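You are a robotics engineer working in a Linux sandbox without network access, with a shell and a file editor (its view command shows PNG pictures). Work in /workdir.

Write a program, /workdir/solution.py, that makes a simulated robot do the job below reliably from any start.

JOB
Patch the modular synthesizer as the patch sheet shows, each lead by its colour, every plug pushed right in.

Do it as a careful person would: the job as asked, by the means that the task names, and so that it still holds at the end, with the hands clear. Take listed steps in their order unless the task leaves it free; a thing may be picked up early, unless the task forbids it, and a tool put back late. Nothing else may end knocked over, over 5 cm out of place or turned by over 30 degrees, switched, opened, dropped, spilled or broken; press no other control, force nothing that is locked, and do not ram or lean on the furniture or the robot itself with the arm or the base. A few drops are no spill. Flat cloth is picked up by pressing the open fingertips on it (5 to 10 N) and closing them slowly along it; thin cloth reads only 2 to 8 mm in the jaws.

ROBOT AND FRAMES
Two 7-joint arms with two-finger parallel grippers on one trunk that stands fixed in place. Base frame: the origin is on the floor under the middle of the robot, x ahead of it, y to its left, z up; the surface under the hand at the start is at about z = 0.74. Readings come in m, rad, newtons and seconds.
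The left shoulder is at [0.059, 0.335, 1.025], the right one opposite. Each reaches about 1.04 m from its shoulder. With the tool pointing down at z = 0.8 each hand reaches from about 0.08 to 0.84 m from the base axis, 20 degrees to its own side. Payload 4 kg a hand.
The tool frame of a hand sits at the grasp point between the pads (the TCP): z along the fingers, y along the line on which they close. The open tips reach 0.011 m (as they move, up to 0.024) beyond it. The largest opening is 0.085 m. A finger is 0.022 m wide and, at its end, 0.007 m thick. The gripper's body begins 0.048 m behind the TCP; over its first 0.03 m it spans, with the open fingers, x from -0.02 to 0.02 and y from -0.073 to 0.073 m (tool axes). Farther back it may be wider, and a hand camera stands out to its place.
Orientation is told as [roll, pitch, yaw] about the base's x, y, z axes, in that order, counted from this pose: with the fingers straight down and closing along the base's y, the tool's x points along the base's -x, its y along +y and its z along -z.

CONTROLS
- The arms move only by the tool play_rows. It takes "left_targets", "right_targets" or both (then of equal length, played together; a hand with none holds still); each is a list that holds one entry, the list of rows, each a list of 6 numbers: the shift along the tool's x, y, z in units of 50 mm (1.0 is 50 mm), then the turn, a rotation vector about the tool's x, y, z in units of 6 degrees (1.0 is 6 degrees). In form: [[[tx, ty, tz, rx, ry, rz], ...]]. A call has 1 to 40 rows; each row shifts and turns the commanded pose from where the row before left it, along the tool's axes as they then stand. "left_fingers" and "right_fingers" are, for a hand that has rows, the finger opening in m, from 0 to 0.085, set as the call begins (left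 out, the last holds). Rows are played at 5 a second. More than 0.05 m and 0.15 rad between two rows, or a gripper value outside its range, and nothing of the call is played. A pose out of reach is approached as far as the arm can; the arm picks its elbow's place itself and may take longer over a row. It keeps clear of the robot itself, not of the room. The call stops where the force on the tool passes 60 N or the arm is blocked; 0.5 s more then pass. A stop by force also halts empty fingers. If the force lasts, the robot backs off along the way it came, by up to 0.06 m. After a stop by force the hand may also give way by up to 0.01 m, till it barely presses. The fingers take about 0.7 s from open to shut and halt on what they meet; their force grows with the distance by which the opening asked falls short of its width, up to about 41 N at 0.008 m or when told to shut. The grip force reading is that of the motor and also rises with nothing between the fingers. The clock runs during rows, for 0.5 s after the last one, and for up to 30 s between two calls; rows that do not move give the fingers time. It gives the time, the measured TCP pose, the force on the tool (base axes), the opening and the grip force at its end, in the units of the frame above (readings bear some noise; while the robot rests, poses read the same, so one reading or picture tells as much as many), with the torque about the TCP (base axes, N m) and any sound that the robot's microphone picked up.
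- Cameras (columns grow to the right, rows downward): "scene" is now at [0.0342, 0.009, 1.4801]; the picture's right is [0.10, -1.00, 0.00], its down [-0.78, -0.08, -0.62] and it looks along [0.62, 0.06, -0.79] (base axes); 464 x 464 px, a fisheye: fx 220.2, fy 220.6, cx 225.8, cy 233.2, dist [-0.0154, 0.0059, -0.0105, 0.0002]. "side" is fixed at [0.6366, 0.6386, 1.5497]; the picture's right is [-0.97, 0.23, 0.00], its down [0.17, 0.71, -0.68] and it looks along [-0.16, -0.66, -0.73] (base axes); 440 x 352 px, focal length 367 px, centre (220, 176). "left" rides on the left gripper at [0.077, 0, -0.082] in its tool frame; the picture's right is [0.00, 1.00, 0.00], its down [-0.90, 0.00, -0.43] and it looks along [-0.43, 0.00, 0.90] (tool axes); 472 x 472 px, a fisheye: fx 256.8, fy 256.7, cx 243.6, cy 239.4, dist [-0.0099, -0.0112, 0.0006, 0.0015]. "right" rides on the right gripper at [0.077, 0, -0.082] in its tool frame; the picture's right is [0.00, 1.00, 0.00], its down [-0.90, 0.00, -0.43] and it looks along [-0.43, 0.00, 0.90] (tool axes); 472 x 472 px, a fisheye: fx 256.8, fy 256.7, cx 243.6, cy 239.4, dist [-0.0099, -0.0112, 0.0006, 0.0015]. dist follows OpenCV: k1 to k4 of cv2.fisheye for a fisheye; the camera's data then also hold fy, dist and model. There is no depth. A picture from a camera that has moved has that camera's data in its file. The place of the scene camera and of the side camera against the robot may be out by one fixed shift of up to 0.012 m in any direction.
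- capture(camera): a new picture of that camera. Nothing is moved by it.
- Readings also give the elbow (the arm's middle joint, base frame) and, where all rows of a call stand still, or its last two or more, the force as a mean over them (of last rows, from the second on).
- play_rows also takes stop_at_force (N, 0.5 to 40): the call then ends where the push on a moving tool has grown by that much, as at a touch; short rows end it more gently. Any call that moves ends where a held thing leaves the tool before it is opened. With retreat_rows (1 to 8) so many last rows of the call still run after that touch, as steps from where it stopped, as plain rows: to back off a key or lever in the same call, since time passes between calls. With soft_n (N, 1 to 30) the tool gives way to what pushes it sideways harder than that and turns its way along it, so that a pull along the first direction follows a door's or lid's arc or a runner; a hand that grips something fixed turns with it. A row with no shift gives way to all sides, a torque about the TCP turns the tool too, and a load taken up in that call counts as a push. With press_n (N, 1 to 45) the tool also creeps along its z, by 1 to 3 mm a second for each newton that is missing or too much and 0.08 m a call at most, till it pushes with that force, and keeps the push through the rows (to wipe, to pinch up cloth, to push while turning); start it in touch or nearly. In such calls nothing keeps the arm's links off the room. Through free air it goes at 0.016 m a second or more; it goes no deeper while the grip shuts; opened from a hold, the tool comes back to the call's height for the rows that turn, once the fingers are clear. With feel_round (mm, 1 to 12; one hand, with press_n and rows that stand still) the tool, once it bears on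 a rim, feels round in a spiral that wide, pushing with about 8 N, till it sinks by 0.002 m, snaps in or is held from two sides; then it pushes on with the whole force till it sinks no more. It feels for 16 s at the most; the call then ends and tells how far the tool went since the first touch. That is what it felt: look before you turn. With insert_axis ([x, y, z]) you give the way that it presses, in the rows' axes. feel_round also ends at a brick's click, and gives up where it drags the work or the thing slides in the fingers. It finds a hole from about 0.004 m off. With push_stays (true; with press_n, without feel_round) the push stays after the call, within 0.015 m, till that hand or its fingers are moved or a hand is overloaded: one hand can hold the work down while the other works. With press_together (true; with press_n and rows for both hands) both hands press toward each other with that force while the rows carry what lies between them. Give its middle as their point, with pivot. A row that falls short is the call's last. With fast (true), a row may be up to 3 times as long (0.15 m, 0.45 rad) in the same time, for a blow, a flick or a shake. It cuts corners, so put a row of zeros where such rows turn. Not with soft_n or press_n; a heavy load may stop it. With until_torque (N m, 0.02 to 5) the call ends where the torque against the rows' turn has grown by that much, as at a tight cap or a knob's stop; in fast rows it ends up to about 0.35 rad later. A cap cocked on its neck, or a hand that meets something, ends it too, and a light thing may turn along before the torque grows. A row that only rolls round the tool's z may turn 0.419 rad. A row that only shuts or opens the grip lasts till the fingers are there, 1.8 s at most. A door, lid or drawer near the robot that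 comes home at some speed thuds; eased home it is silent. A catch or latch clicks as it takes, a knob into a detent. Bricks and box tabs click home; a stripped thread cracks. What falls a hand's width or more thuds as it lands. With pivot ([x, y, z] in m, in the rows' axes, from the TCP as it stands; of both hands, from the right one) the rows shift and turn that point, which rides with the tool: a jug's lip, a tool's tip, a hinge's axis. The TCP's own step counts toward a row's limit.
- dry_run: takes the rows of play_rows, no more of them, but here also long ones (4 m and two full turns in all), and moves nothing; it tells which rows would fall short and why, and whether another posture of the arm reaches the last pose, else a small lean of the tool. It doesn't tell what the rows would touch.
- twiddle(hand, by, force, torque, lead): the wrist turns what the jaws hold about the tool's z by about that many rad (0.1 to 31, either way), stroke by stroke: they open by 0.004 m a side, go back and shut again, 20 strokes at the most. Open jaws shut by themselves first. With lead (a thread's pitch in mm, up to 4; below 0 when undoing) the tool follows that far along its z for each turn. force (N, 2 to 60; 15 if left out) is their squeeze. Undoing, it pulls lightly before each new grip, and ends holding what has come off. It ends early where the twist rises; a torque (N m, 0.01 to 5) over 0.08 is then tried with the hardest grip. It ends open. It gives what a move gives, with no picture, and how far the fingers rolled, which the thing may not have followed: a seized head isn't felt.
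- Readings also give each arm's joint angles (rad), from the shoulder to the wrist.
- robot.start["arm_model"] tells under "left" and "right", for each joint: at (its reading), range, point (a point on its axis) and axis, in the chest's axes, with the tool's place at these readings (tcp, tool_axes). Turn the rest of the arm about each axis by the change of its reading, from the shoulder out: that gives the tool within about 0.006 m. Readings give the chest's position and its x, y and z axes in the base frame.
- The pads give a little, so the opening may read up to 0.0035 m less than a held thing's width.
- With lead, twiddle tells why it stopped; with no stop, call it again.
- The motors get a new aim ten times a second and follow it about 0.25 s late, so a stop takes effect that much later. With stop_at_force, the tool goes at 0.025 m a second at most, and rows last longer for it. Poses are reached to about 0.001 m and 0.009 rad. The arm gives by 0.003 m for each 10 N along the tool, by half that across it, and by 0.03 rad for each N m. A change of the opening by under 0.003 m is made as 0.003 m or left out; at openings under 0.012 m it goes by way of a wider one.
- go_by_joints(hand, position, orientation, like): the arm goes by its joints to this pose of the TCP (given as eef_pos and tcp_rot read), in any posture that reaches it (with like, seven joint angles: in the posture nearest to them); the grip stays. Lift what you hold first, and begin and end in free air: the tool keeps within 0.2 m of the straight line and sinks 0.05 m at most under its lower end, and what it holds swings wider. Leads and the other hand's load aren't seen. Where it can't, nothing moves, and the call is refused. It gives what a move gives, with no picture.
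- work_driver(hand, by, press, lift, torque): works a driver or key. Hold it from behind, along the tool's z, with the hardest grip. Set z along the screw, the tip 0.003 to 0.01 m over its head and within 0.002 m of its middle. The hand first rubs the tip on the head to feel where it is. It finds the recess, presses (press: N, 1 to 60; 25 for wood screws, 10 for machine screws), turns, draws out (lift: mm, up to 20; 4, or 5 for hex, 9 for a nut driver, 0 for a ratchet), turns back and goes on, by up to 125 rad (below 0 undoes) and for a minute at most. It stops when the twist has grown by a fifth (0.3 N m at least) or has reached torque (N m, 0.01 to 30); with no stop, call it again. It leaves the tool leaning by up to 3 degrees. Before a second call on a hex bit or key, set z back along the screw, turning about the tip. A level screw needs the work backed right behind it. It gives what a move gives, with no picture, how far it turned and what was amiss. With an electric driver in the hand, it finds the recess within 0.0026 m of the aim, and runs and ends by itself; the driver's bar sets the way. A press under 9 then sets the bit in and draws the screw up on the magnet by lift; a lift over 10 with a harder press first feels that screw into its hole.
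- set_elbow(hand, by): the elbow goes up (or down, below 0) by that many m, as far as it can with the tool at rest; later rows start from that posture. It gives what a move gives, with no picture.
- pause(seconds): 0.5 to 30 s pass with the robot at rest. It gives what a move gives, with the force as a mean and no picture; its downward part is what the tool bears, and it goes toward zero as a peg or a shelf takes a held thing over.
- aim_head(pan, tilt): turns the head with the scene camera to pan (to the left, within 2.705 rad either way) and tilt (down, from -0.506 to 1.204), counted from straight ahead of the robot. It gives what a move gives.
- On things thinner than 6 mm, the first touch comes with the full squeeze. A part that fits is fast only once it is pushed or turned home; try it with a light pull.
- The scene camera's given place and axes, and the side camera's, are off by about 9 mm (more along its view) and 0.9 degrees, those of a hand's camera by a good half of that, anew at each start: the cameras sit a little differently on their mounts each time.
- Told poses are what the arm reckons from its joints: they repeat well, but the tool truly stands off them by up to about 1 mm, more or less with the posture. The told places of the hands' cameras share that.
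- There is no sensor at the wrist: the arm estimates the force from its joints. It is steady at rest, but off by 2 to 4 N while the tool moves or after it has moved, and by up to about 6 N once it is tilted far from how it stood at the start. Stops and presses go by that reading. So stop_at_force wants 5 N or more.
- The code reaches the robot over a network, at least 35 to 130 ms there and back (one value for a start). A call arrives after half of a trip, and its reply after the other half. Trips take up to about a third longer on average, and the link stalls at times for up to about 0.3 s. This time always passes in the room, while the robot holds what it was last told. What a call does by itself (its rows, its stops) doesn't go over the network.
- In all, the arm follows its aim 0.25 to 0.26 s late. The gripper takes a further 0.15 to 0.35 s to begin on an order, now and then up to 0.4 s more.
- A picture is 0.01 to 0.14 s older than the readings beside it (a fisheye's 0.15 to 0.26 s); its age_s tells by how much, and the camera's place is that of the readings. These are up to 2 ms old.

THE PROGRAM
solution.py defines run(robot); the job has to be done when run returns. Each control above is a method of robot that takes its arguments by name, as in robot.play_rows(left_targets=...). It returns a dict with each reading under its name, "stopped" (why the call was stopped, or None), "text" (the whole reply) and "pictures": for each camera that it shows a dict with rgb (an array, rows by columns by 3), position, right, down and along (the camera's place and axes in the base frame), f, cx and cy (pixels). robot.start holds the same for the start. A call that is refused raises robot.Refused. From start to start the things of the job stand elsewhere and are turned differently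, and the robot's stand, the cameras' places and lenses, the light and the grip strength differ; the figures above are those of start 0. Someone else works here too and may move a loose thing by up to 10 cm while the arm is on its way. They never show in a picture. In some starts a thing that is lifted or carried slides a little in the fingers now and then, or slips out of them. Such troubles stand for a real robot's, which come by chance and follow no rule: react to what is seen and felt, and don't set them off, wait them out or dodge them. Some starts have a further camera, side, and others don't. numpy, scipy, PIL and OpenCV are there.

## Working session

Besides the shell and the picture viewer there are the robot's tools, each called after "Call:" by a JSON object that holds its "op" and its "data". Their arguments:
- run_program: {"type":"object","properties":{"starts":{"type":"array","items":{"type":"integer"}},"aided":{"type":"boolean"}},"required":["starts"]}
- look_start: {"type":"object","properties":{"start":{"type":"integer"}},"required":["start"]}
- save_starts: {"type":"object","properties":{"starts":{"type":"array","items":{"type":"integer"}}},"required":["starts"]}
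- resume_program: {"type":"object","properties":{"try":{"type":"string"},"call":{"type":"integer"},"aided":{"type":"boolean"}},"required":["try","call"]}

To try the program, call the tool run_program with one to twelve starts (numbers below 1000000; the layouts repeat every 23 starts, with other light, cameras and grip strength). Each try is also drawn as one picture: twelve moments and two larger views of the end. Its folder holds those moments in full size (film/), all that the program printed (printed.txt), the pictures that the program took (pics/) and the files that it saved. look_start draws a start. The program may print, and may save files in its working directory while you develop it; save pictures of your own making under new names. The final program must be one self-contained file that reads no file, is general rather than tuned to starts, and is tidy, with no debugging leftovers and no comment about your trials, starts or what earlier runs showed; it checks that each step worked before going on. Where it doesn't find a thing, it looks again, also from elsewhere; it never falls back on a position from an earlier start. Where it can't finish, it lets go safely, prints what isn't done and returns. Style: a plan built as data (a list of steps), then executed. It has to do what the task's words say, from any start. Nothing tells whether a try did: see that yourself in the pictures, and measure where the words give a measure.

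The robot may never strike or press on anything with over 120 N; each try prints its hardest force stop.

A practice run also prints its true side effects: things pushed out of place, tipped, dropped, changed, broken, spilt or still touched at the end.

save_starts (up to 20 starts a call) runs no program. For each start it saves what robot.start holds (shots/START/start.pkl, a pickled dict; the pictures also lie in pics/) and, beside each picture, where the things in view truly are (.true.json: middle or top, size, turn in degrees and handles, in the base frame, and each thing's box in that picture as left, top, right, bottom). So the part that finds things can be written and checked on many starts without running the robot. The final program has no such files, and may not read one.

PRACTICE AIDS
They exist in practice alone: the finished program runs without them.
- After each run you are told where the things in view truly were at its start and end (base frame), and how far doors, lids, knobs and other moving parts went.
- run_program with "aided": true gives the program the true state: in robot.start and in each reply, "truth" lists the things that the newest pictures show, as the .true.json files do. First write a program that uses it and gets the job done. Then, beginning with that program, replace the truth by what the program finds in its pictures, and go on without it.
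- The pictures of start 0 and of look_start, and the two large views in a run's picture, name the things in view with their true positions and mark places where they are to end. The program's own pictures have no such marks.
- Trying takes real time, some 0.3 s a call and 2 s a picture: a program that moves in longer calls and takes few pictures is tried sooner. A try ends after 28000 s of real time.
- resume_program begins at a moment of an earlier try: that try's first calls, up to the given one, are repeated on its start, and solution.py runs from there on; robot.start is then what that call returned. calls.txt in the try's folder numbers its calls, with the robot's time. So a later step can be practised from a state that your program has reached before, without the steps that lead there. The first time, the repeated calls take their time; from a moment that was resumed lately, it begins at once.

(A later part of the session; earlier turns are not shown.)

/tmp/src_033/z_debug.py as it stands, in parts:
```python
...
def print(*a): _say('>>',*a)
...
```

```bash
cd /workdir && sed -n 980,1523p solution.py
```

```text
            places = np.linspace([-0.09, y], [-0.2, y + off], 4)
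            nearest = np.linalg.norm(clutter[:, None] - places, axis=-1).min()
            cost = (4 + 4 * ramp(nearest, 0.07, 0.02) + 9 * (not -0.33 < y + off < 0.29)
                    + 4 * (cover([-0.09, y - 0.03], loops) + cover([-0.09, y + 0.03], loops)) + cover(places[2], loops)
                    + 3 * abs(max(abs(y - jack_y(jack)) for jack in self.patch[colour]) - 0.13)
                    + 9 * (not any(dangles(hand, -0.15, y) for hand in hands)))
            lanes.append(Lane(float(cost), y, y + off))
        lanes = sorted(lanes, key=lambda lane: lane.cost)[:4]
        for lane in lanes:
            plugs = [Plug(plug_pose([-0.1, lane.y + side, PLUG_HALF], 0.0), 0.0) for side in (-0.025, 0.025)]
            lane.cost += self.ways(colour, plugs, before)[0].cost
        return min(lanes, key=lambda lane: lane.cost)

    def plan(self, done, begun):
        """The steps left to do."""
        @cache
        def effort(colour, before):
            if colour in begun or not self.places[colour]:
                return 3 * len(before)
            cost = self.ways(colour, self.places[colour], before)[0].cost
            return cost if cost < 5 else min(cost, self.lane(colour, before, self.hands).cost)

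        def total(order):
            return sum(effort(colour, frozenset((*done, *order[:k]))) for k, colour in enumerate(order))

        order = min(permutations(colour for colour in self.patch if colour not in done), key=total)
        return [Step(action, colour) for colour in order for action in ("begin", "finish")] + [Step("inspect")]


# ---------------------------------------------------------------- the job

class Job:
    def __init__(self, robot):
        self.rig = Rig(robot)
        self.hands, self.active, self.planner = [], None, None
        self.patch = {}                 # colour: its two jacks
        self.places = {}                # colour: its loose plugs as last seen or expected
        self.seated = {}                # jack: colour
        self.shelf = None               # the tool's pose for putting the held plug down again
        self.tried = Counter()          # how often a lead was moved, begun in a certain way or pinched at a spot

    def leads(self, seated_plugs):
        """The leads that have so many plugs in their jacks."""
        return [colour for colour in self.patch if Counter(self.seated.values())[colour] == seated_plugs]

    # ---- looking

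    def find_bench(self):
        """The synthesizer's rough pose.  The head turns from side to side till it is in sight."""
        bench, score = find_panel(View.of(self.rig.last["pictures"]["scene"]))
        for pan in (0.0, 0.6, -0.6, 1.2, -1.2):
            if score < 0.7:
                self.rig.call("aim_head", pan=pan, tilt=0.85)
                self.rig.call("pause", seconds=0.5)
                bench, score = find_panel(View.of(self.rig.call("capture", camera="scene")["pictures"]["scene"]))
        if score < 0.7:
            raise Trouble("the synthesizer is not in sight")
        return bench

    def enlist(self, hand):
        """Take a hand on for the job, if its camera makes out the jacks."""
        for middle in (0.06, 0.1, 0.02):
            try:
                self.calibrate(self.use(hand), middle * hand.side)
                self.hands.append(hand)
                return
            except Trouble as trouble:
                print(trouble)

    def read_patch(self):
        for hand, place in product(self.hands[::-1], ((-0.03, 0.0, 0.30), (-0.05, 0.04, 0.32), (-0.02, -0.04, 0.28))):
            self.use(hand).travel(hand.within_reach(tool_at(*place, 42)), still=2, fingers=0.085)
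            patch = read_sheet(hand.look().view)
            if patch:
                return patch
        raise Trouble("the patch sheet could not be read")

    def survey(self):
        """Find the synthesizer, read the sheet and see where the leads lie."""
        bench = self.find_bench()
        hands = [Hand(self.rig, name, bench) for name in HANDS]
        for hand in hands:
            hand.rest(by_joints=True)
        for hand in sorted(hands, key=lambda hand: -np.linalg.norm(hand.shoulder)):
            if hand.strain(tool_at(-0.05, 0.1 * hand.side, HOVER_Z, 25)) <= 0:
                self.enlist(hand)
        if not self.hands:
            raise Trouble("neither hand reaches the synthesizer and makes out its jacks")
        self.patch = self.read_patch()
        self.places = {colour: [] for colour in self.patch}
        for y in (0.0, 0.2, -0.2):
            missing = [colour for colour, plugs in self.places.items() if len(plugs) < 2]
            if missing:
                sight = self.look_down(self.active, -0.12, y, 0.28)
                for colour in missing:
                    self.places[colour] = distinct(self.places[colour] + find_plugs([sight], colour), 0.025)[:2]
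        self.planner = Planner(self.patch, self.places, self.hands)

    def use(self, hand):
        """Make this the working hand, with the other out of its way."""
        if self.active not in (None, hand):
            self.active.rest()
        self.active = hand
        return hand

    def hand_for(self, pose):
        """Take the hand that best reaches a pose into use."""
        return self.use(min(self.hands, key=lambda hand: abs(hand.strain(pose)) + 0.005 * (hand is not self.active)))

    def calibrate(self, hand, middle):
        """Look at the jacks from several sides to learn where they are and how the camera sits."""
        views, pads, bench = [], None, hand.bench
        for x, y, z, tilt, yaw in ((-0.14, 0, 0.26, 20, 0), (-0.09, 0.07, 0.19, 25, -42), (-0.03, 0, 0.19, 8, 0),
                                   (-0.09, -0.07, 0.19, 25, 42), (-0.06, 0, 0.18, 36, 0)):
            pose = hand.bench.inverse() @ bench @ tool_at(x, middle + y, z, tilt, yaw)
            hand.travel(hand.within_reach(pose), still=3, fingers=0.0)
            views.append(hand.capture())
            if len(views) == 1:
                pads = views[0].placed((hand.bench @ hand.pose).inverse() @ views[0].pose)
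                found, score = find_panel(views[0])
                bench = calibrate(views, pads, found, hand.mount)[0] if score > 0.6 else bench
        bench, mount, counts, miss = calibrate(views, pads, bench, hand.mount)
        if sum(count >= 3 for count in counts) < 4 or miss > 0.5:
            raise Trouble(f"the {hand.name} camera does not make out the jacks")
        hand.bench, hand.mount = Pose(np.r_[bench.p[:2], TABLE_Z], bench.R), mount

    def look_down(self, hand, x, y, z=HOVER_Z):
        """A sight of the table round (x, y)."""
        x = min(x, -0.045 if abs(y) < PANEL_HALF else 0.03)
        hand.travel(hand.within_reach(tool_at(x, y, z, 14)), still=2, fingers=SHUT)
        return hand.look(self.seated)

    def search(self, colour):
        """Look over the table from several places for the loose plugs of a lead."""
        count = sum(jack not in self.seated for jack in self.patch[colour])
        plugs, middle = [], np.mean([jack_y(jack) for jack in self.patch[colour]])
        for x, y in sorted(((-0.14, 0.0), (-0.1, 0.24), (-0.1, -0.24), (-0.24, 0.1), (-0.24, -0.1)),
                           key=lambda place: np.hypot(3 * (place[0] + 0.12), place[1] - middle)):
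            sight = self.look_down(self.hand_for(tool_at(x, y, 0.25, 14)), x, y, 0.25)
            plugs = distinct(plugs + find_plugs([sight], colour), 0.025)
            if sum(plug.overlap > 0.78 for plug in plugs) >= count:
                break
        if not plugs:
            raise Trouble(f"no loose {colour} plug is in sight")
        return plugs[:count]

    def look_round(self, hand, near):
        """Three sights of a place on the table, from different sides."""
        side = 0.05 if hand.pose.p[1] > near[1] else -0.05
        x = min(near[0], -0.045 if abs(near[1]) < PANEL_HALF + 0.03 else 0.03)
        return [self.look_down(hand, x + back, near[1] + left) for back, left in ((0, side), (-0.06, 0), (0, -side))]

    def locate(self, hand, colour, near, count):
        """So many plugs of a lead near a place, measured from three sides."""
        for _ in range(3):
            sights = self.look_round(hand, near)
            plugs = sorted(find_plugs(sights, colour, near, 0.17),
                           key=lambda plug: np.linalg.norm(plug.pose.p - near) - 0.6 * plug.overlap)[:count]
            if not plugs:
                raise Trouble(f"the {colour} lead is not where it was expected")
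            if min(np.linalg.norm((plug.pose.p - near)[:2]) for plug in plugs) < 0.05:
                break
            near = plugs[0].pose.p
        return [settled(plug, sights, crosses(sights[1], colour, self.leads(0))) for plug in plugs]

    # ---- handling a plug

    @property
    def obstacles(self):
        return np.vstack([CASE_POINTS, seated_points(self.seated)])

    def open_over(self, grasp):
        """Come down with the fingers shut, to slip past cables, and open them just above the grasp."""
        hand = grasp.hand
        hand.travel(raised(grasp.tool), fingers=SHUT, still=0)
        hand.travel(backed(grasp.tool, 0.018), step=0.025)
        hand.grip(grasp.opening)

    def aim_again(self, colour, grasp):
        """Follow a plug that has shifted since it was measured, as when the hand has brushed its cable."""
        hand, due = grasp.hand, grasp.tool @ grasp.held
        plugs = [plug for plug in find_plugs([hand.look(self.seated)], colour, due.p, 0.04) if plug.overlap > 0.7]
        if plugs:
            shift = min(((plug.pose.p - due.p) * [1, 1, 0] for plug in plugs), key=np.linalg.norm)
            ahead = heading(yaw_of(due.R[:, 0]))
            # In a single sight, a plug that does not lie flat seems to be farther off.
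            if due.p[2] > PLUG_HALF + 0.002 or -0.007 < shift @ ahead < 0.014:
                shift -= ahead * (shift @ ahead)
            tool = grasp.tool.shifted(shift)
            if 0.002 < np.linalg.norm(shift) < 0.03 and clearance(tool, grasp.opening, self.obstacles) > 0.003:
                grasp.tool = tool
                hand.travel(backed(tool, 0.018), step=0.01)

    def close_on(self, colour, grasp):
        """Lower the open jaws round a plug and shut them."""
        hand = grasp.hand
        if hand.go(grasp.tool, step=0.005, stop_at_force=10)["stopped"]:
            raise Trouble(f"the fingers met something beside the {colour} plug")
        hand.grip(SHUT)
        if not hand.holds_plug:
            width = hand.opening
            hand.grip(grasp.opening)
            if width < 0.006:
                raise Missed(f"the fingers missed the {colour} plug")
            raise Trouble(f"the fingers closed to {1000 * width:.1f} mm, which is not the {colour} plug's width")

    def pick(self, colour, grasp):
        """Take a plug off the table and raise it clear of the patched leads."""
        hand = grasp.hand
        self.open_over(grasp)
        self.aim_again(colour, grasp)
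        self.close_on(colour, grasp)
        self.shelf = grasp.tool
        rise = max(0.0, hand.opening / 2 - PLUG_HALF - 0.0003)      # a plug that lies on an edge is wider and higher
        grasp.held = grasp.held.shifted(rise * grasp.held.R[:, 2])
        hand.travel(raised(grasp.tool), step=0.02, still=0)

    def check_held(self, colour, grasp):
        hand = grasp.hand
        if not hand.holds_plug:
            raise Trouble(f"the {colour} plug has slipped out of the fingers")
        if share_of(hand.look().view, colour, (hand.pose @ grasp.held)(HELD_SPOTS)) < 0.5:
            raise Trouble(f"the fingers do not hold the {colour} plug as they should")

    def carry(self, grasp, *places, yaw=0.0, **options):
        """Move what is held through the places: level, as far as the arm reaches so, and heading along yaw."""
        hand = grasp.hand
        path = [hand.within_reach(hand.stretched(plug_pose(place, yaw) @ grasp.held.inverse())) for place in places]
        hand.travel(*path, **options)

    def hoist(self, grasp, x, yaw=0.0):
        """Lift a lead at x till it hangs free, stopping if it catches on another."""
        y = (grasp.hand.pose @ grasp.held).p[1]
        self.carry(grasp, [x - 0.02, y, 0.2], [x, y, HANG_Z], [x, y, TOP_Z],
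                   yaw=yaw, step=0.005, still=0, stop_at_force=PULL_FORCE)

    def lay_down(self, grasp, way):
        """Lift the lead till its other plug hangs free, and lay that on the table with its pin to the panel."""
        x, y, _ = way.landing
        self.hoist(grasp, -0.16 if self.seated else min((grasp.hand.pose @ grasp.held).p[0], -0.06))
        self.carry(grasp, [x + HANG_X, y, TOP_Z], [x + HANG_X, y, HANG_Z], step=0.018, still=6)
        self.carry(grasp, [x + 0.02, y, HANG_Z - 0.08], [x - 0.05, y, 0.2],
                   [x - 0.09, (y + jack_y(way.jack)) / 2, CARRY_Z], step=0.02, still=0)

    def press(self, hand, path, force):
        """Push along the jacks' axis while following the path."""
        hand.go(*path, still=2, press_n=force, insert_axis=hand.pose.R[0].tolist())

    def tap(self, hand, aim, clear):
        """Draw back to x = clear and press the pin on the panel with a slight stir.  Gives the x that it gets to."""
        if hand.pose.p[0] > clear + 0.002:
            hand.go(Pose(np.r_[clear - GIVE * TAP_FORCE, hand.pose.p[1:]], aim.R), step=0.012, still=0)
        before = Pose(np.r_[clear, aim.p[1:]], aim.R)
        hand.travel(before, step=0.015)
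        hand.settle(before)
        hand.go(aim.shifted([0.004, 0, 0]), step=0.004, still=0, stop_at_force=7)
        stir = ((1, 0), (0, 1), (-1, 0), (0, -1), (1, 0), (0, 1), (-1, 0), (0, -1), (0, 0))
        self.press(hand, [hand.pose.shifted([0, 0.0012 * y, 0.0012 * z]) for y, z in stir], TAP_FORCE)
        return hand.pose.p[0]

    def find_hole(self, hand, home):
        """Try the pin at the jack and round it, till it goes in.  Home is the tool's pose with the plug right in."""
        aims, depths = [home.shifted([0, left / 1000, up / 1000]) for left, up in TAPS], []
        on_panel = home.p[0] + BODY_HALF - PIN_TIP
        for aim in aims:
            depths.append(self.tap(hand, aim, min([on_panel - 0.006] + depths) - 0.005))
            if self.rig.heard("snap") or not hand.holds_plug:
                return hand.holds_plug
            if max(depths) > min(on_panel + 0.0045, min(depths) + 0.0035):
                if max(depths) > depths[-1]:
                    self.tap(hand, aims[np.argmax(depths)], min(depths) - 0.005)
                return True
        return False

    def push_home(self, hand, jack):
        """Push the plug in till it snaps, rocking it up and down where it binds."""
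        about, rocked = plug_pose(jack_place(jack), 0.0), 0
        for rock in (-5, 5, -10, 10):
            if self.rig.heard("snap") or not hand.holds_plug:
                break
            self.press(hand, [about @ plug_pose(np.zeros(3), 0.0, angle) @ about.inverse() @ hand.pose
                              for angle in np.linspace(0, rock - rocked, 2 + abs(rock - rocked) // 2)[1:]], PUSH_FORCE)
            rocked = rock
        return self.rig.heard("snap")

    def withdraw(self, hand):
        """Rise well clear of the cables and shut the fingers, making sure that none is between them."""
        for height in (0.22, 0.27, 0.32):
            hand.go(raised(hand.pose, height), step=0.025, still=0)
            hand.grip(SHUT)
            if hand.empty:
                break
            hand.grip(hand.opening + 0.02)

    def leave(self, hand):
        """Open the jaws on a seated plug and rise.  The first move takes up what the arm gave under its push."""
        self.shelf = None
        hand.grip(hand.opening + 0.007)
        hand.go(hand.pose.shifted([-0.012, 0, 0.012]), step=0.02, still=0)
        self.withdraw(hand)

    def insert(self, colour, grasp, jack):
        """Bring the held plug to its jack, push it right in and leave it there."""
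        hand = grasp.hand
        self.carry(grasp, [-0.05, jack_y(jack), CARRY_Z], step=0.025, still=2)
        self.check_held(colour, grasp)
        self.rig.forget("snap")
        home = seat(jack) @ plug_pose(np.zeros(3), 0.0, -0.7) @ grasp.held.inverse()
        if not (self.find_hole(hand, home) and self.push_home(hand, jack)):
            hand.go(hand.pose.shifted([-0.04, 0, 0]), step=0.008)
            raise Trouble(f"the {colour} plug does not go into its jack")
        self.seated[jack] = colour
        self.leave(hand)

    def unseat(self, jack):
        """Note that a jack is empty again."""
        if jack in self.seated:
            self.places[self.seated.pop(jack)] = []

    def grip_seated(self, jack):
        """Grip the plug in a jack.  Gives the grasp."""
        tool = seat(jack) @ grip_on_plug(22)
        grasp = Grasp(self.hand_for(raised(tool)), tool, grip_on_plug(22).inverse(), GRASP_OPENING, 0.0)
        self.open_over(grasp)
        try:
            self.close_on(self.seated[jack], grasp)
        except Missed:
            self.unseat(jack)
            raise
        return grasp

    def let_go(self):
        """Put down what the working hand holds, and rise."""
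        hand = self.active
        if self.shelf is not None and not hand.empty:
            if np.linalg.norm(hand.pose.p - self.shelf.p) > 0.02:
                hand.go(raised(hand.pose), raised(self.shelf), backed(self.shelf, 0.025), step=0.025)
                hand.go(backed(self.shelf, 0.001), step=0.005, stop_at_force=8)
            hand.grip(max(GRASP_OPENING, hand.opening + 0.008))
        self.shelf = None
        self.withdraw(hand)

    # ---- patching a lead

    def ways(self, step, plugs):
        """The ways to begin a lead, with those already tried counted as worse."""
        ways = self.planner.ways(step.colour, plugs, self.leads(2))
        for way in ways:
            way.cost += 1.5 * self.tried[step.colour, way.jack, round(way.landing[1], 2) if way.lift else None]
        return sorted(ways, key=lambda way: way.cost)

    def best_of(self, hands, choices, failures):
        """The best of these hands and choices (cost, plug, jack): the hand, the choice's number and a grasp or None."""
        @cache
        def grasp(hand, k):
            _, plug, jack = choices[k]
            spine = grid((-TAIL, BODY_HALF), (0, 0), (0, 0))
            others = [other.pose(spine) for _, other, _ in choices if other is not plug]
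            return best_grasp(hand, plug, jack, np.vstack([self.obstacles, *others]), failures)

        def cost(hand, k):
            effort, plug, jack = choices[k]
            return effort + (hand is not self.active) + (
                grasp(hand, k).cost if grasp(hand, k) else 15 + 15 * (not serves(hand, plug.pose.p, jack)))

        hand, k = min(product(hands, range(len(choices))), key=lambda pair: cost(*pair))
        return hand, k, grasp(hand, k)

    def seat_first(self, step, grasp, way):
        hand, toward = grasp.hand, np.sign(jack_y(way.jack) - way.landing[1])
        self.tried[step.colour, way.jack, round(way.landing[1], 2) if way.lift else None] += 1
        beside = [min(way.landing[0], -0.09), way.landing[1] + 0.07 * toward, PLUG_HALF]
        self.shelf = hand.within_reach(plug_pose(beside, 0.0) @ grasp.held.inverse())
        if way.lift:
            self.lay_down(grasp, way)
        self.insert(step.colour, grasp, way.jack)
        self.places[step.colour] = [Plug(plug_pose(way.landing, 0.0), 0.0)]

    def begin(self, step, plugs, failures):
        """Seat the first plug of a loose lead.  Where the lead lies badly, it is towed to a better place instead."""
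        def choose(hands):
            ways = self.ways(step, plugs)
            ways = [next(way for way in ways if way.plug is plug and way.jack == jack)
                    for plug, jack in product(plugs, self.patch[step.colour])]
            choices = [(way.cost + 5 * (0.8 - way.plug.overlap), way.plug, way.jack) for way in ways]
            hand, k, grasp = self.best_of(hands, choices, failures)
            return hand, ways[k], grasp

        hand, way, _ = choose(self.hands)
        near = np.mean([plug.pose.p for plug in plugs if np.linalg.norm(plug.pose.p - way.plug.pose.p) < 0.08], 0)
        plugs = self.locate(self.use(hand), step.colour, near, 2)
        _, way, grasp = choose([hand])
        lane = self.planner.lane(step.colour, self.leads(2), self.hands)
        if grasp is None or way.cost > lane.cost + 4 * self.tried[step.colour]:
            return self.tow(step, plugs)
        self.pick(step.colour, grasp)
        self.seat_first(step, grasp, way)

    def finish(self, step, plugs, failures):
        """Seat the second plug of a lead.  Where it lies badly, the lead is laid down anew first."""
        jack, = (jack for jack in self.patch[step.colour] if jack not in self.seated)
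        hand = self.use(self.best_of(self.hands, [(0.0, plugs[0], jack)], failures)[0])
        plug, = self.locate(hand, step.colour, plugs[0].pose.p, 1)
        other, _, grasp = self.best_of(self.hands, [(0.0, plug, jack)], failures)
        if grasp is None or cover(plug.pose.p, self.planner.spans(self.leads(2))) > 0.7 + self.tried[step.colour] / 2:
            return self.lay_anew(step)
        own = best_grasp(hand, plug, jack, self.obstacles, failures)
        if own is None or own.cost > grasp.cost + 2:
            plug, = self.locate(self.use(other), step.colour, plug.pose.p, 1)
            own = best_grasp(other, plug, jack, self.obstacles, failures)
        if own is None:
            raise Trouble(f"the {step.colour} plug lies where it cannot be gripped")
        self.pick(step.colour, own)
        self.insert(step.colour, own, jack)

    def find_pinch(self, colour, ys):
        """Look round these values of y for a grasp of a lead: on a clear stretch of its cable, or else on a plug."""
        def cell(pose):
            return tuple(np.round(pose.p[:2] / 0.03))

        for y in ys:
            hand = self.hand_for(tool_at(-0.16, y, HOVER_Z, 0))
            sights = self.look_round(hand, (-0.16, y))
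            plugs = [plug for plug in find_plugs(sights, colour, (-0.16, y), 0.2) if plug.pose.p[2] < 0.035]
            stretches = clear_stretches(sights, colour, y) + [(0.5 * plug.overlap, plug.pose) for plug in plugs]
            fresh = [(quality - 0.3 * self.tried[colour, cell(pose)], pose) for quality, pose in stretches]
            grasp = best_pinch(hand, fresh, self.planner.spans(self.leads(2)), self.obstacles)
            if grasp:
                self.tried[colour, cell(grasp.tool @ grasp.held)] += 1
                return grasp
        raise Trouble(f"the {colour} lead lies where neither a plug nor its cable can be gripped")

    def tow(self, step, plugs):
        """Pinch a loose lead, draw it out from under the others and lay it where the table is free."""
        self.tried[step.colour] += 1
        grasp = self.find_pinch(step.colour, [plug.pose.p[1] for plug in plugs[:1]] + [0.0, 0.22, -0.24])
        hand = grasp.hand
        self.open_over(grasp)
        hand.go(grasp.tool, step=0.004, stop_at_force=7)
        hand.grip(SHUT)
        if hand.empty:
            hand.grip(grasp.opening)
            raise Trouble(f"the fingers missed the {step.colour} lead")
        self.shelf = hand.pose
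        lane = self.planner.lane(step.colour, self.leads(2), [hand])
        yaw = 45 * np.sign(lane.middle - lane.y)
        hand.travel(backed(grasp.tool, 0.06), step=0.02, still=0)
        self.hoist(grasp, -0.24, yaw)
        self.carry(grasp, [-0.08, lane.y, TOP_Z], [-0.08, lane.y, HANG_Z - 0.05], yaw=yaw, step=0.018, still=6)
        self.carry(grasp, [-0.23, lane.middle, 0.02], yaw=yaw, step=0.02)
        self.shelf = hand.pose
        self.let_go()

    def lay_anew(self, step):
        """Draw the first plug out again, to lay the second down where it can be gripped."""
        self.tried[step.colour] += 1
        jack, = (jack for jack in self.patch[step.colour] if jack in self.seated)
        grasp = self.grip_seated(jack)
        hand, place = grasp.hand, [-0.1, jack_y(jack), PLUG_HALF]
        hand.go(grasp.tool.shifted([-0.035, 0, 0]), step=0.006)
        del self.seated[jack]
        self.rig.forget("pop")
        ways = self.ways(step, [Plug(plug_pose(place, 0.0), 0.0)])
        self.seat_first(step, grasp, min(ways, key=lambda way: way.cost + 20 * (not serves(hand, place, way.jack))))

    def patch_lead(self, step):
        """Seat a lead's first plug, or both, in several attempts.  A plug heard to pop out is seen to first."""
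        failures = 0
        for _ in range(ATTEMPTS):
            loose = step.colour in self.leads(0)
            if step.colour in self.leads(2) or (step.action == "begin" and not loose) or self.rig.heard("pop"):
                break
            plugs, self.places[step.colour] = self.places[step.colour], []
            try:
                if self.active.cramped:
                    self.active.rest(by_joints=True)
                if failures < PATIENCE:
                    (self.begin if loose else self.finish)(step, plugs or self.search(step.colour), failures)
                    continue
                failures = 0
                if loose:
                    self.tow(step, plugs)
                else:
                    self.lay_anew(step)
            except Trouble as trouble:
                print(trouble)
                failures += 1
                self.let_go()

    def inspect(self, _):
        """Look at the patched jacks.  A plug that is not seen, or may have been pulled, is felt for and pushed."""
        doubtful = dict(self.seated)
        for x, y in ((0.02, 0.12), (0.02, 0.0), (0.02, -0.12), (-0.02, -0.2), (-0.02, 0.06), (-0.02, 0.2)):
            if any(abs(jack_y(jack) - y) < 0.12 for jack in doubtful):
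                pose = tool_at(x, y, 0.235, 28)
                hand = self.hand_for(pose)
                hand.travel(hand.within_reach(pose), still=2, fingers=SHUT)
                view = hand.look().view
                empty = spot_jacks(view, 0.003, 0.8)
                doubtful = {jack: colour for jack, colour in doubtful.items() if abs(jack_y(jack) - y) > 0.12
                            or jack in empty or share_of(view, colour, seat(jack)(SEATED_SPOTS)) < 0.8}
        suspects = sorted(self.seated if self.rig.heard("pop") else doubtful)
        self.rig.forget("pop")
        for jack in suspects:
            try:
                hand = self.grip_seated(jack).hand
                self.press(hand, [hand.pose] * 4, PUSH_FORCE)
                self.leave(hand)
            except Trouble as trouble:
                print(trouble)
                if jack in doubtful:
                    self.unseat(jack)
                self.let_go()

    def execute(self, plan):
        actions = {"begin": self.patch_lead, "finish": self.patch_lead, "inspect": self.inspect}
        for step in plan:
            try:
                actions[step.action](step)
            except Trouble as trouble:
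                print(trouble)

    def stand_clear(self):
        if self.active is not None:
            self.let_go()
            self.active.rest()


def run(robot):
    job = Job(robot)
    try:
        job.survey()
        for _ in range(ROUNDS):
            job.execute(job.planner.plan(job.leads(2), job.leads(1)))
            if len(job.leads(2)) == len(job.patch):
                break
    except Trouble as trouble:
        print(f"giving up: {trouble}")
    try:
        job.stand_clear()
    except Trouble as trouble:
        print(trouble)
    left = [colour for colour in COLOURS if colour not in job.leads(2)]
    print(f"not patched: {', '.join(left)}" if left else "all leads are patched")
```

```bash
cd /workdir && cat mk.sh; cat sv.py; ls src; grep -c . runs/033_start2300/calls.txt; tail -25 runs/033_start2300/calls.txt | cut -c1-220
```

```text
#!/bin/sh
# mk.sh [final]
cd /workdir; if [ "$1" = final ]; then cat src/[a-y]_*.py > solution.py; else cat src/[a-z]_*.py > solution.py; fi; python -c "import solution" && wc -l solution.py
exec(open('dev.py').read())
ims=[]
for a in sys.argv[1:]:
    r,ns=a.split(':')
    for n in ns.split(','):
        n=max(k for k in picmap(r) if k<=int(n))
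        im=pic(r,n).astype(np.float32)[:400]; im=255*(im/255)**0.8
        ims.append(label(im,f'{r} {n}'))
save('s.png',tile(ims,3))
a_head.py
b_panel.py
c_sheet.py
d_plugs.py
e_hand.py
f_plan.py
g_job.py
z_debug.py
403
379 732.5 s play_rows
380 734.5 s play_rows
381 736.5 s play_rows
382 739.9 s play_rows
383 740.0 s capture
384 741.5 s play_rows
385 742.5 s play_rows
386 743.6 s play_rows
387 745.9 s play_rows
388 748.6 s play_rows
389 750.9 s play_rows
390 751.6 s play_rows
391 753.0 s play_rows
392 755.2 s play_rows
393 758.0 s play_rows
394 762.2 s play_rows
395 762.3 s capture
396 764.2 s play_rows
397 764.3 s capture
398 767.9 s play_rows
399 771.5 s play_rows
400 771.6 s capture
401 772.5 s play_rows
402 773.9 s play_rows
403 777.3 s play_rows
```

```bash
cd /workdir && ls runs/033_start2300 && python3 - <<'E'
import re,glob
# normalise blank lines between source parts: exactly two before every section rule
for f in sorted(glob.glob('src/[a-y]_*.py')):
    s=open(f).read()
    s=s.strip('\n')+'\n'
    if not f.endswith('a_head.py'): s='\n\n'+s
    s=re.sub(r'\n\n+(# -{20})',r'\n\n\n\1',s) if f.endswith('a_head.py') else '\n\n'+re.sub(r'\n\n+(# -{20})',r'\n\n\n\1',s[2:])
    open(f,'w').write(s)
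E
cp solution.py /tmp/sol_033.py; ./mk.sh final; diff /tmp/sol_033.py solution.py; python3 -m pycodestyle --max-line-length=120 solution.py 2>&1 | head; python3 -m pyflakes solution.py 2>&1 | head -3; python3 - <<'E'
import re
s=open('/workdir/solution.py').read()
print(len(re.findall(r'\n\n\n\n',s)), [s[:m.start()].count('\n') for m in re.finditer(r'[^\n]\n\n?(def |class |@dataclass|# -{20})',s) if not s[:m.start()+1].endswith(('@dataclass','@cache'))])
E
```

```text
calls.txt
film
film.png
pics
printed.txt
solution.py
1523 solution.py
562a563
> 
805d805
< 
python3.13: No module named pycodestyle
python3.13: No module named pyflakes
0 [52, 179, 270, 302, 563, 645, 807, 893, 1008]
```

```bash
cd /workdir && python3 sv.py 033_start2300:395,397,400 2>&1 | tail -3; sed -n 1,40p dev.py
```

```text
import glob,json,pickle,sys,os
src=''.join(open(f).read() for f in sorted(glob.glob('/workdir/src/[a-y]_*.py')))
exec(compile(src,'sol','exec'))
np.set_printoptions(suppress=True,linewidth=200,precision=4)
def loadv(png):
    c=json.load(open(png[:-4]+'.json')); c['rgb']=cv2.imread(png)[...,::-1].copy(); return View.of(c)
def save(name,im): cv2.imwrite('/workdir/v/'+name,np.clip(im[...,::-1] if im.ndim==3 else im,0,255).astype(np.uint8))
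import functools
@functools.lru_cache(None)
def picmap(run):
    caps=[int(l.split()[0]) for l in open(f'/workdir/runs/{run}/calls.txt') if l.split()[-1]=='capture']
    fs=sorted((f for f in glob.glob(f'/workdir/runs/{run}/pics/*.png') if not os.path.basename(f).startswith('000')),key=lambda f:int(os.path.basename(f).split('_')[0]))
    return dict(zip(caps[len(caps)-len(fs):],fs))
def pic(run,n): return cv2.imread(picmap(run)[n])[...,::-1].copy()
@functools.lru_cache(None)
def runlog(run): return pickle.load(open(f'/workdir/runs/{run}/log.pkl','rb'))
def entry(run,n): return next(e for e in runlog(run) if e['kind']=='sight' and e['n']==n)
def view_at(run,n): return loadv(picmap(run)[n]).placed(Pose(*entry(run,n)['cam']))
def sight_at(run,n):
    e=entry(run,n); return sight_of(view_at(run,n),Pose(*e['tool']),e['opening'],e['seated'])
def things(t):
    if isinstance(t,dict): t=t.get('things') or sum([v for v in t.values() if isinstance(v,list)],[])
    return t or []
def tile(ims,cols):
    h=max(i.shape[0] for i in ims); w=max(i.shape[1] for i in ims); M=np.zeros((h*((len(ims)+cols-1)//cols),w*cols,3),np.uint8)
    for k,i in enumerate(ims): M[k//cols*h:k//cols*h+i.shape[0],k%cols*w:k%cols*w+i.shape[1]]=np.clip(i,0,255)
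    return M
def label(im,t):
    im=np.ascontiguousarray(np.clip(im,0,255).astype(np.uint8)); cv2.putText(im,str(t),(3,13),0,0.45,(255,255,0),1); return im
```

View /workdir/v/s.png

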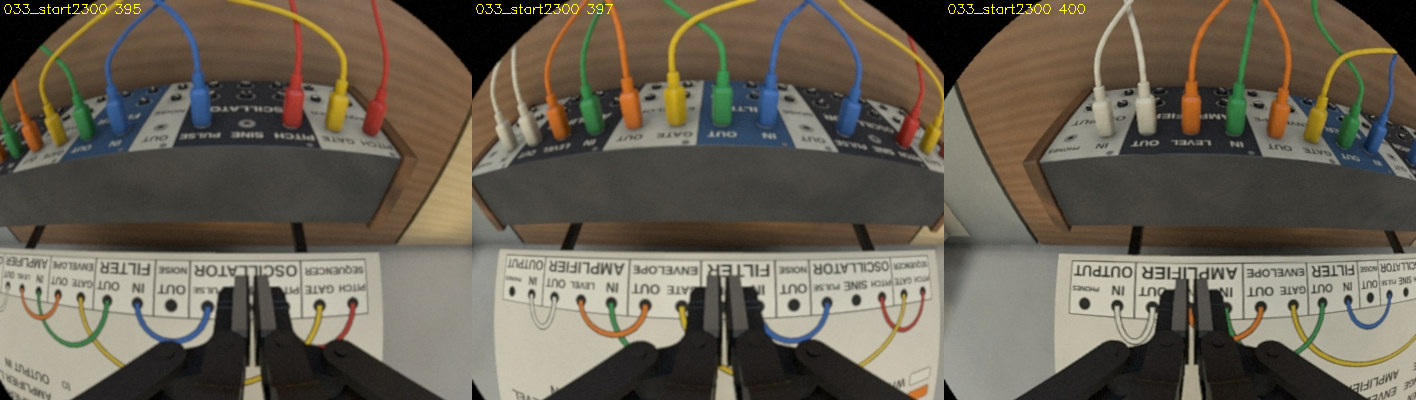

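```bash
cd /workdir && rm -rf /tmp/src_034 && cp -r src /tmp/src_034 && md5sum solution.py
```

```text
07468abb014b74c70dcfa2b05d5a0ed0  solution.py
```

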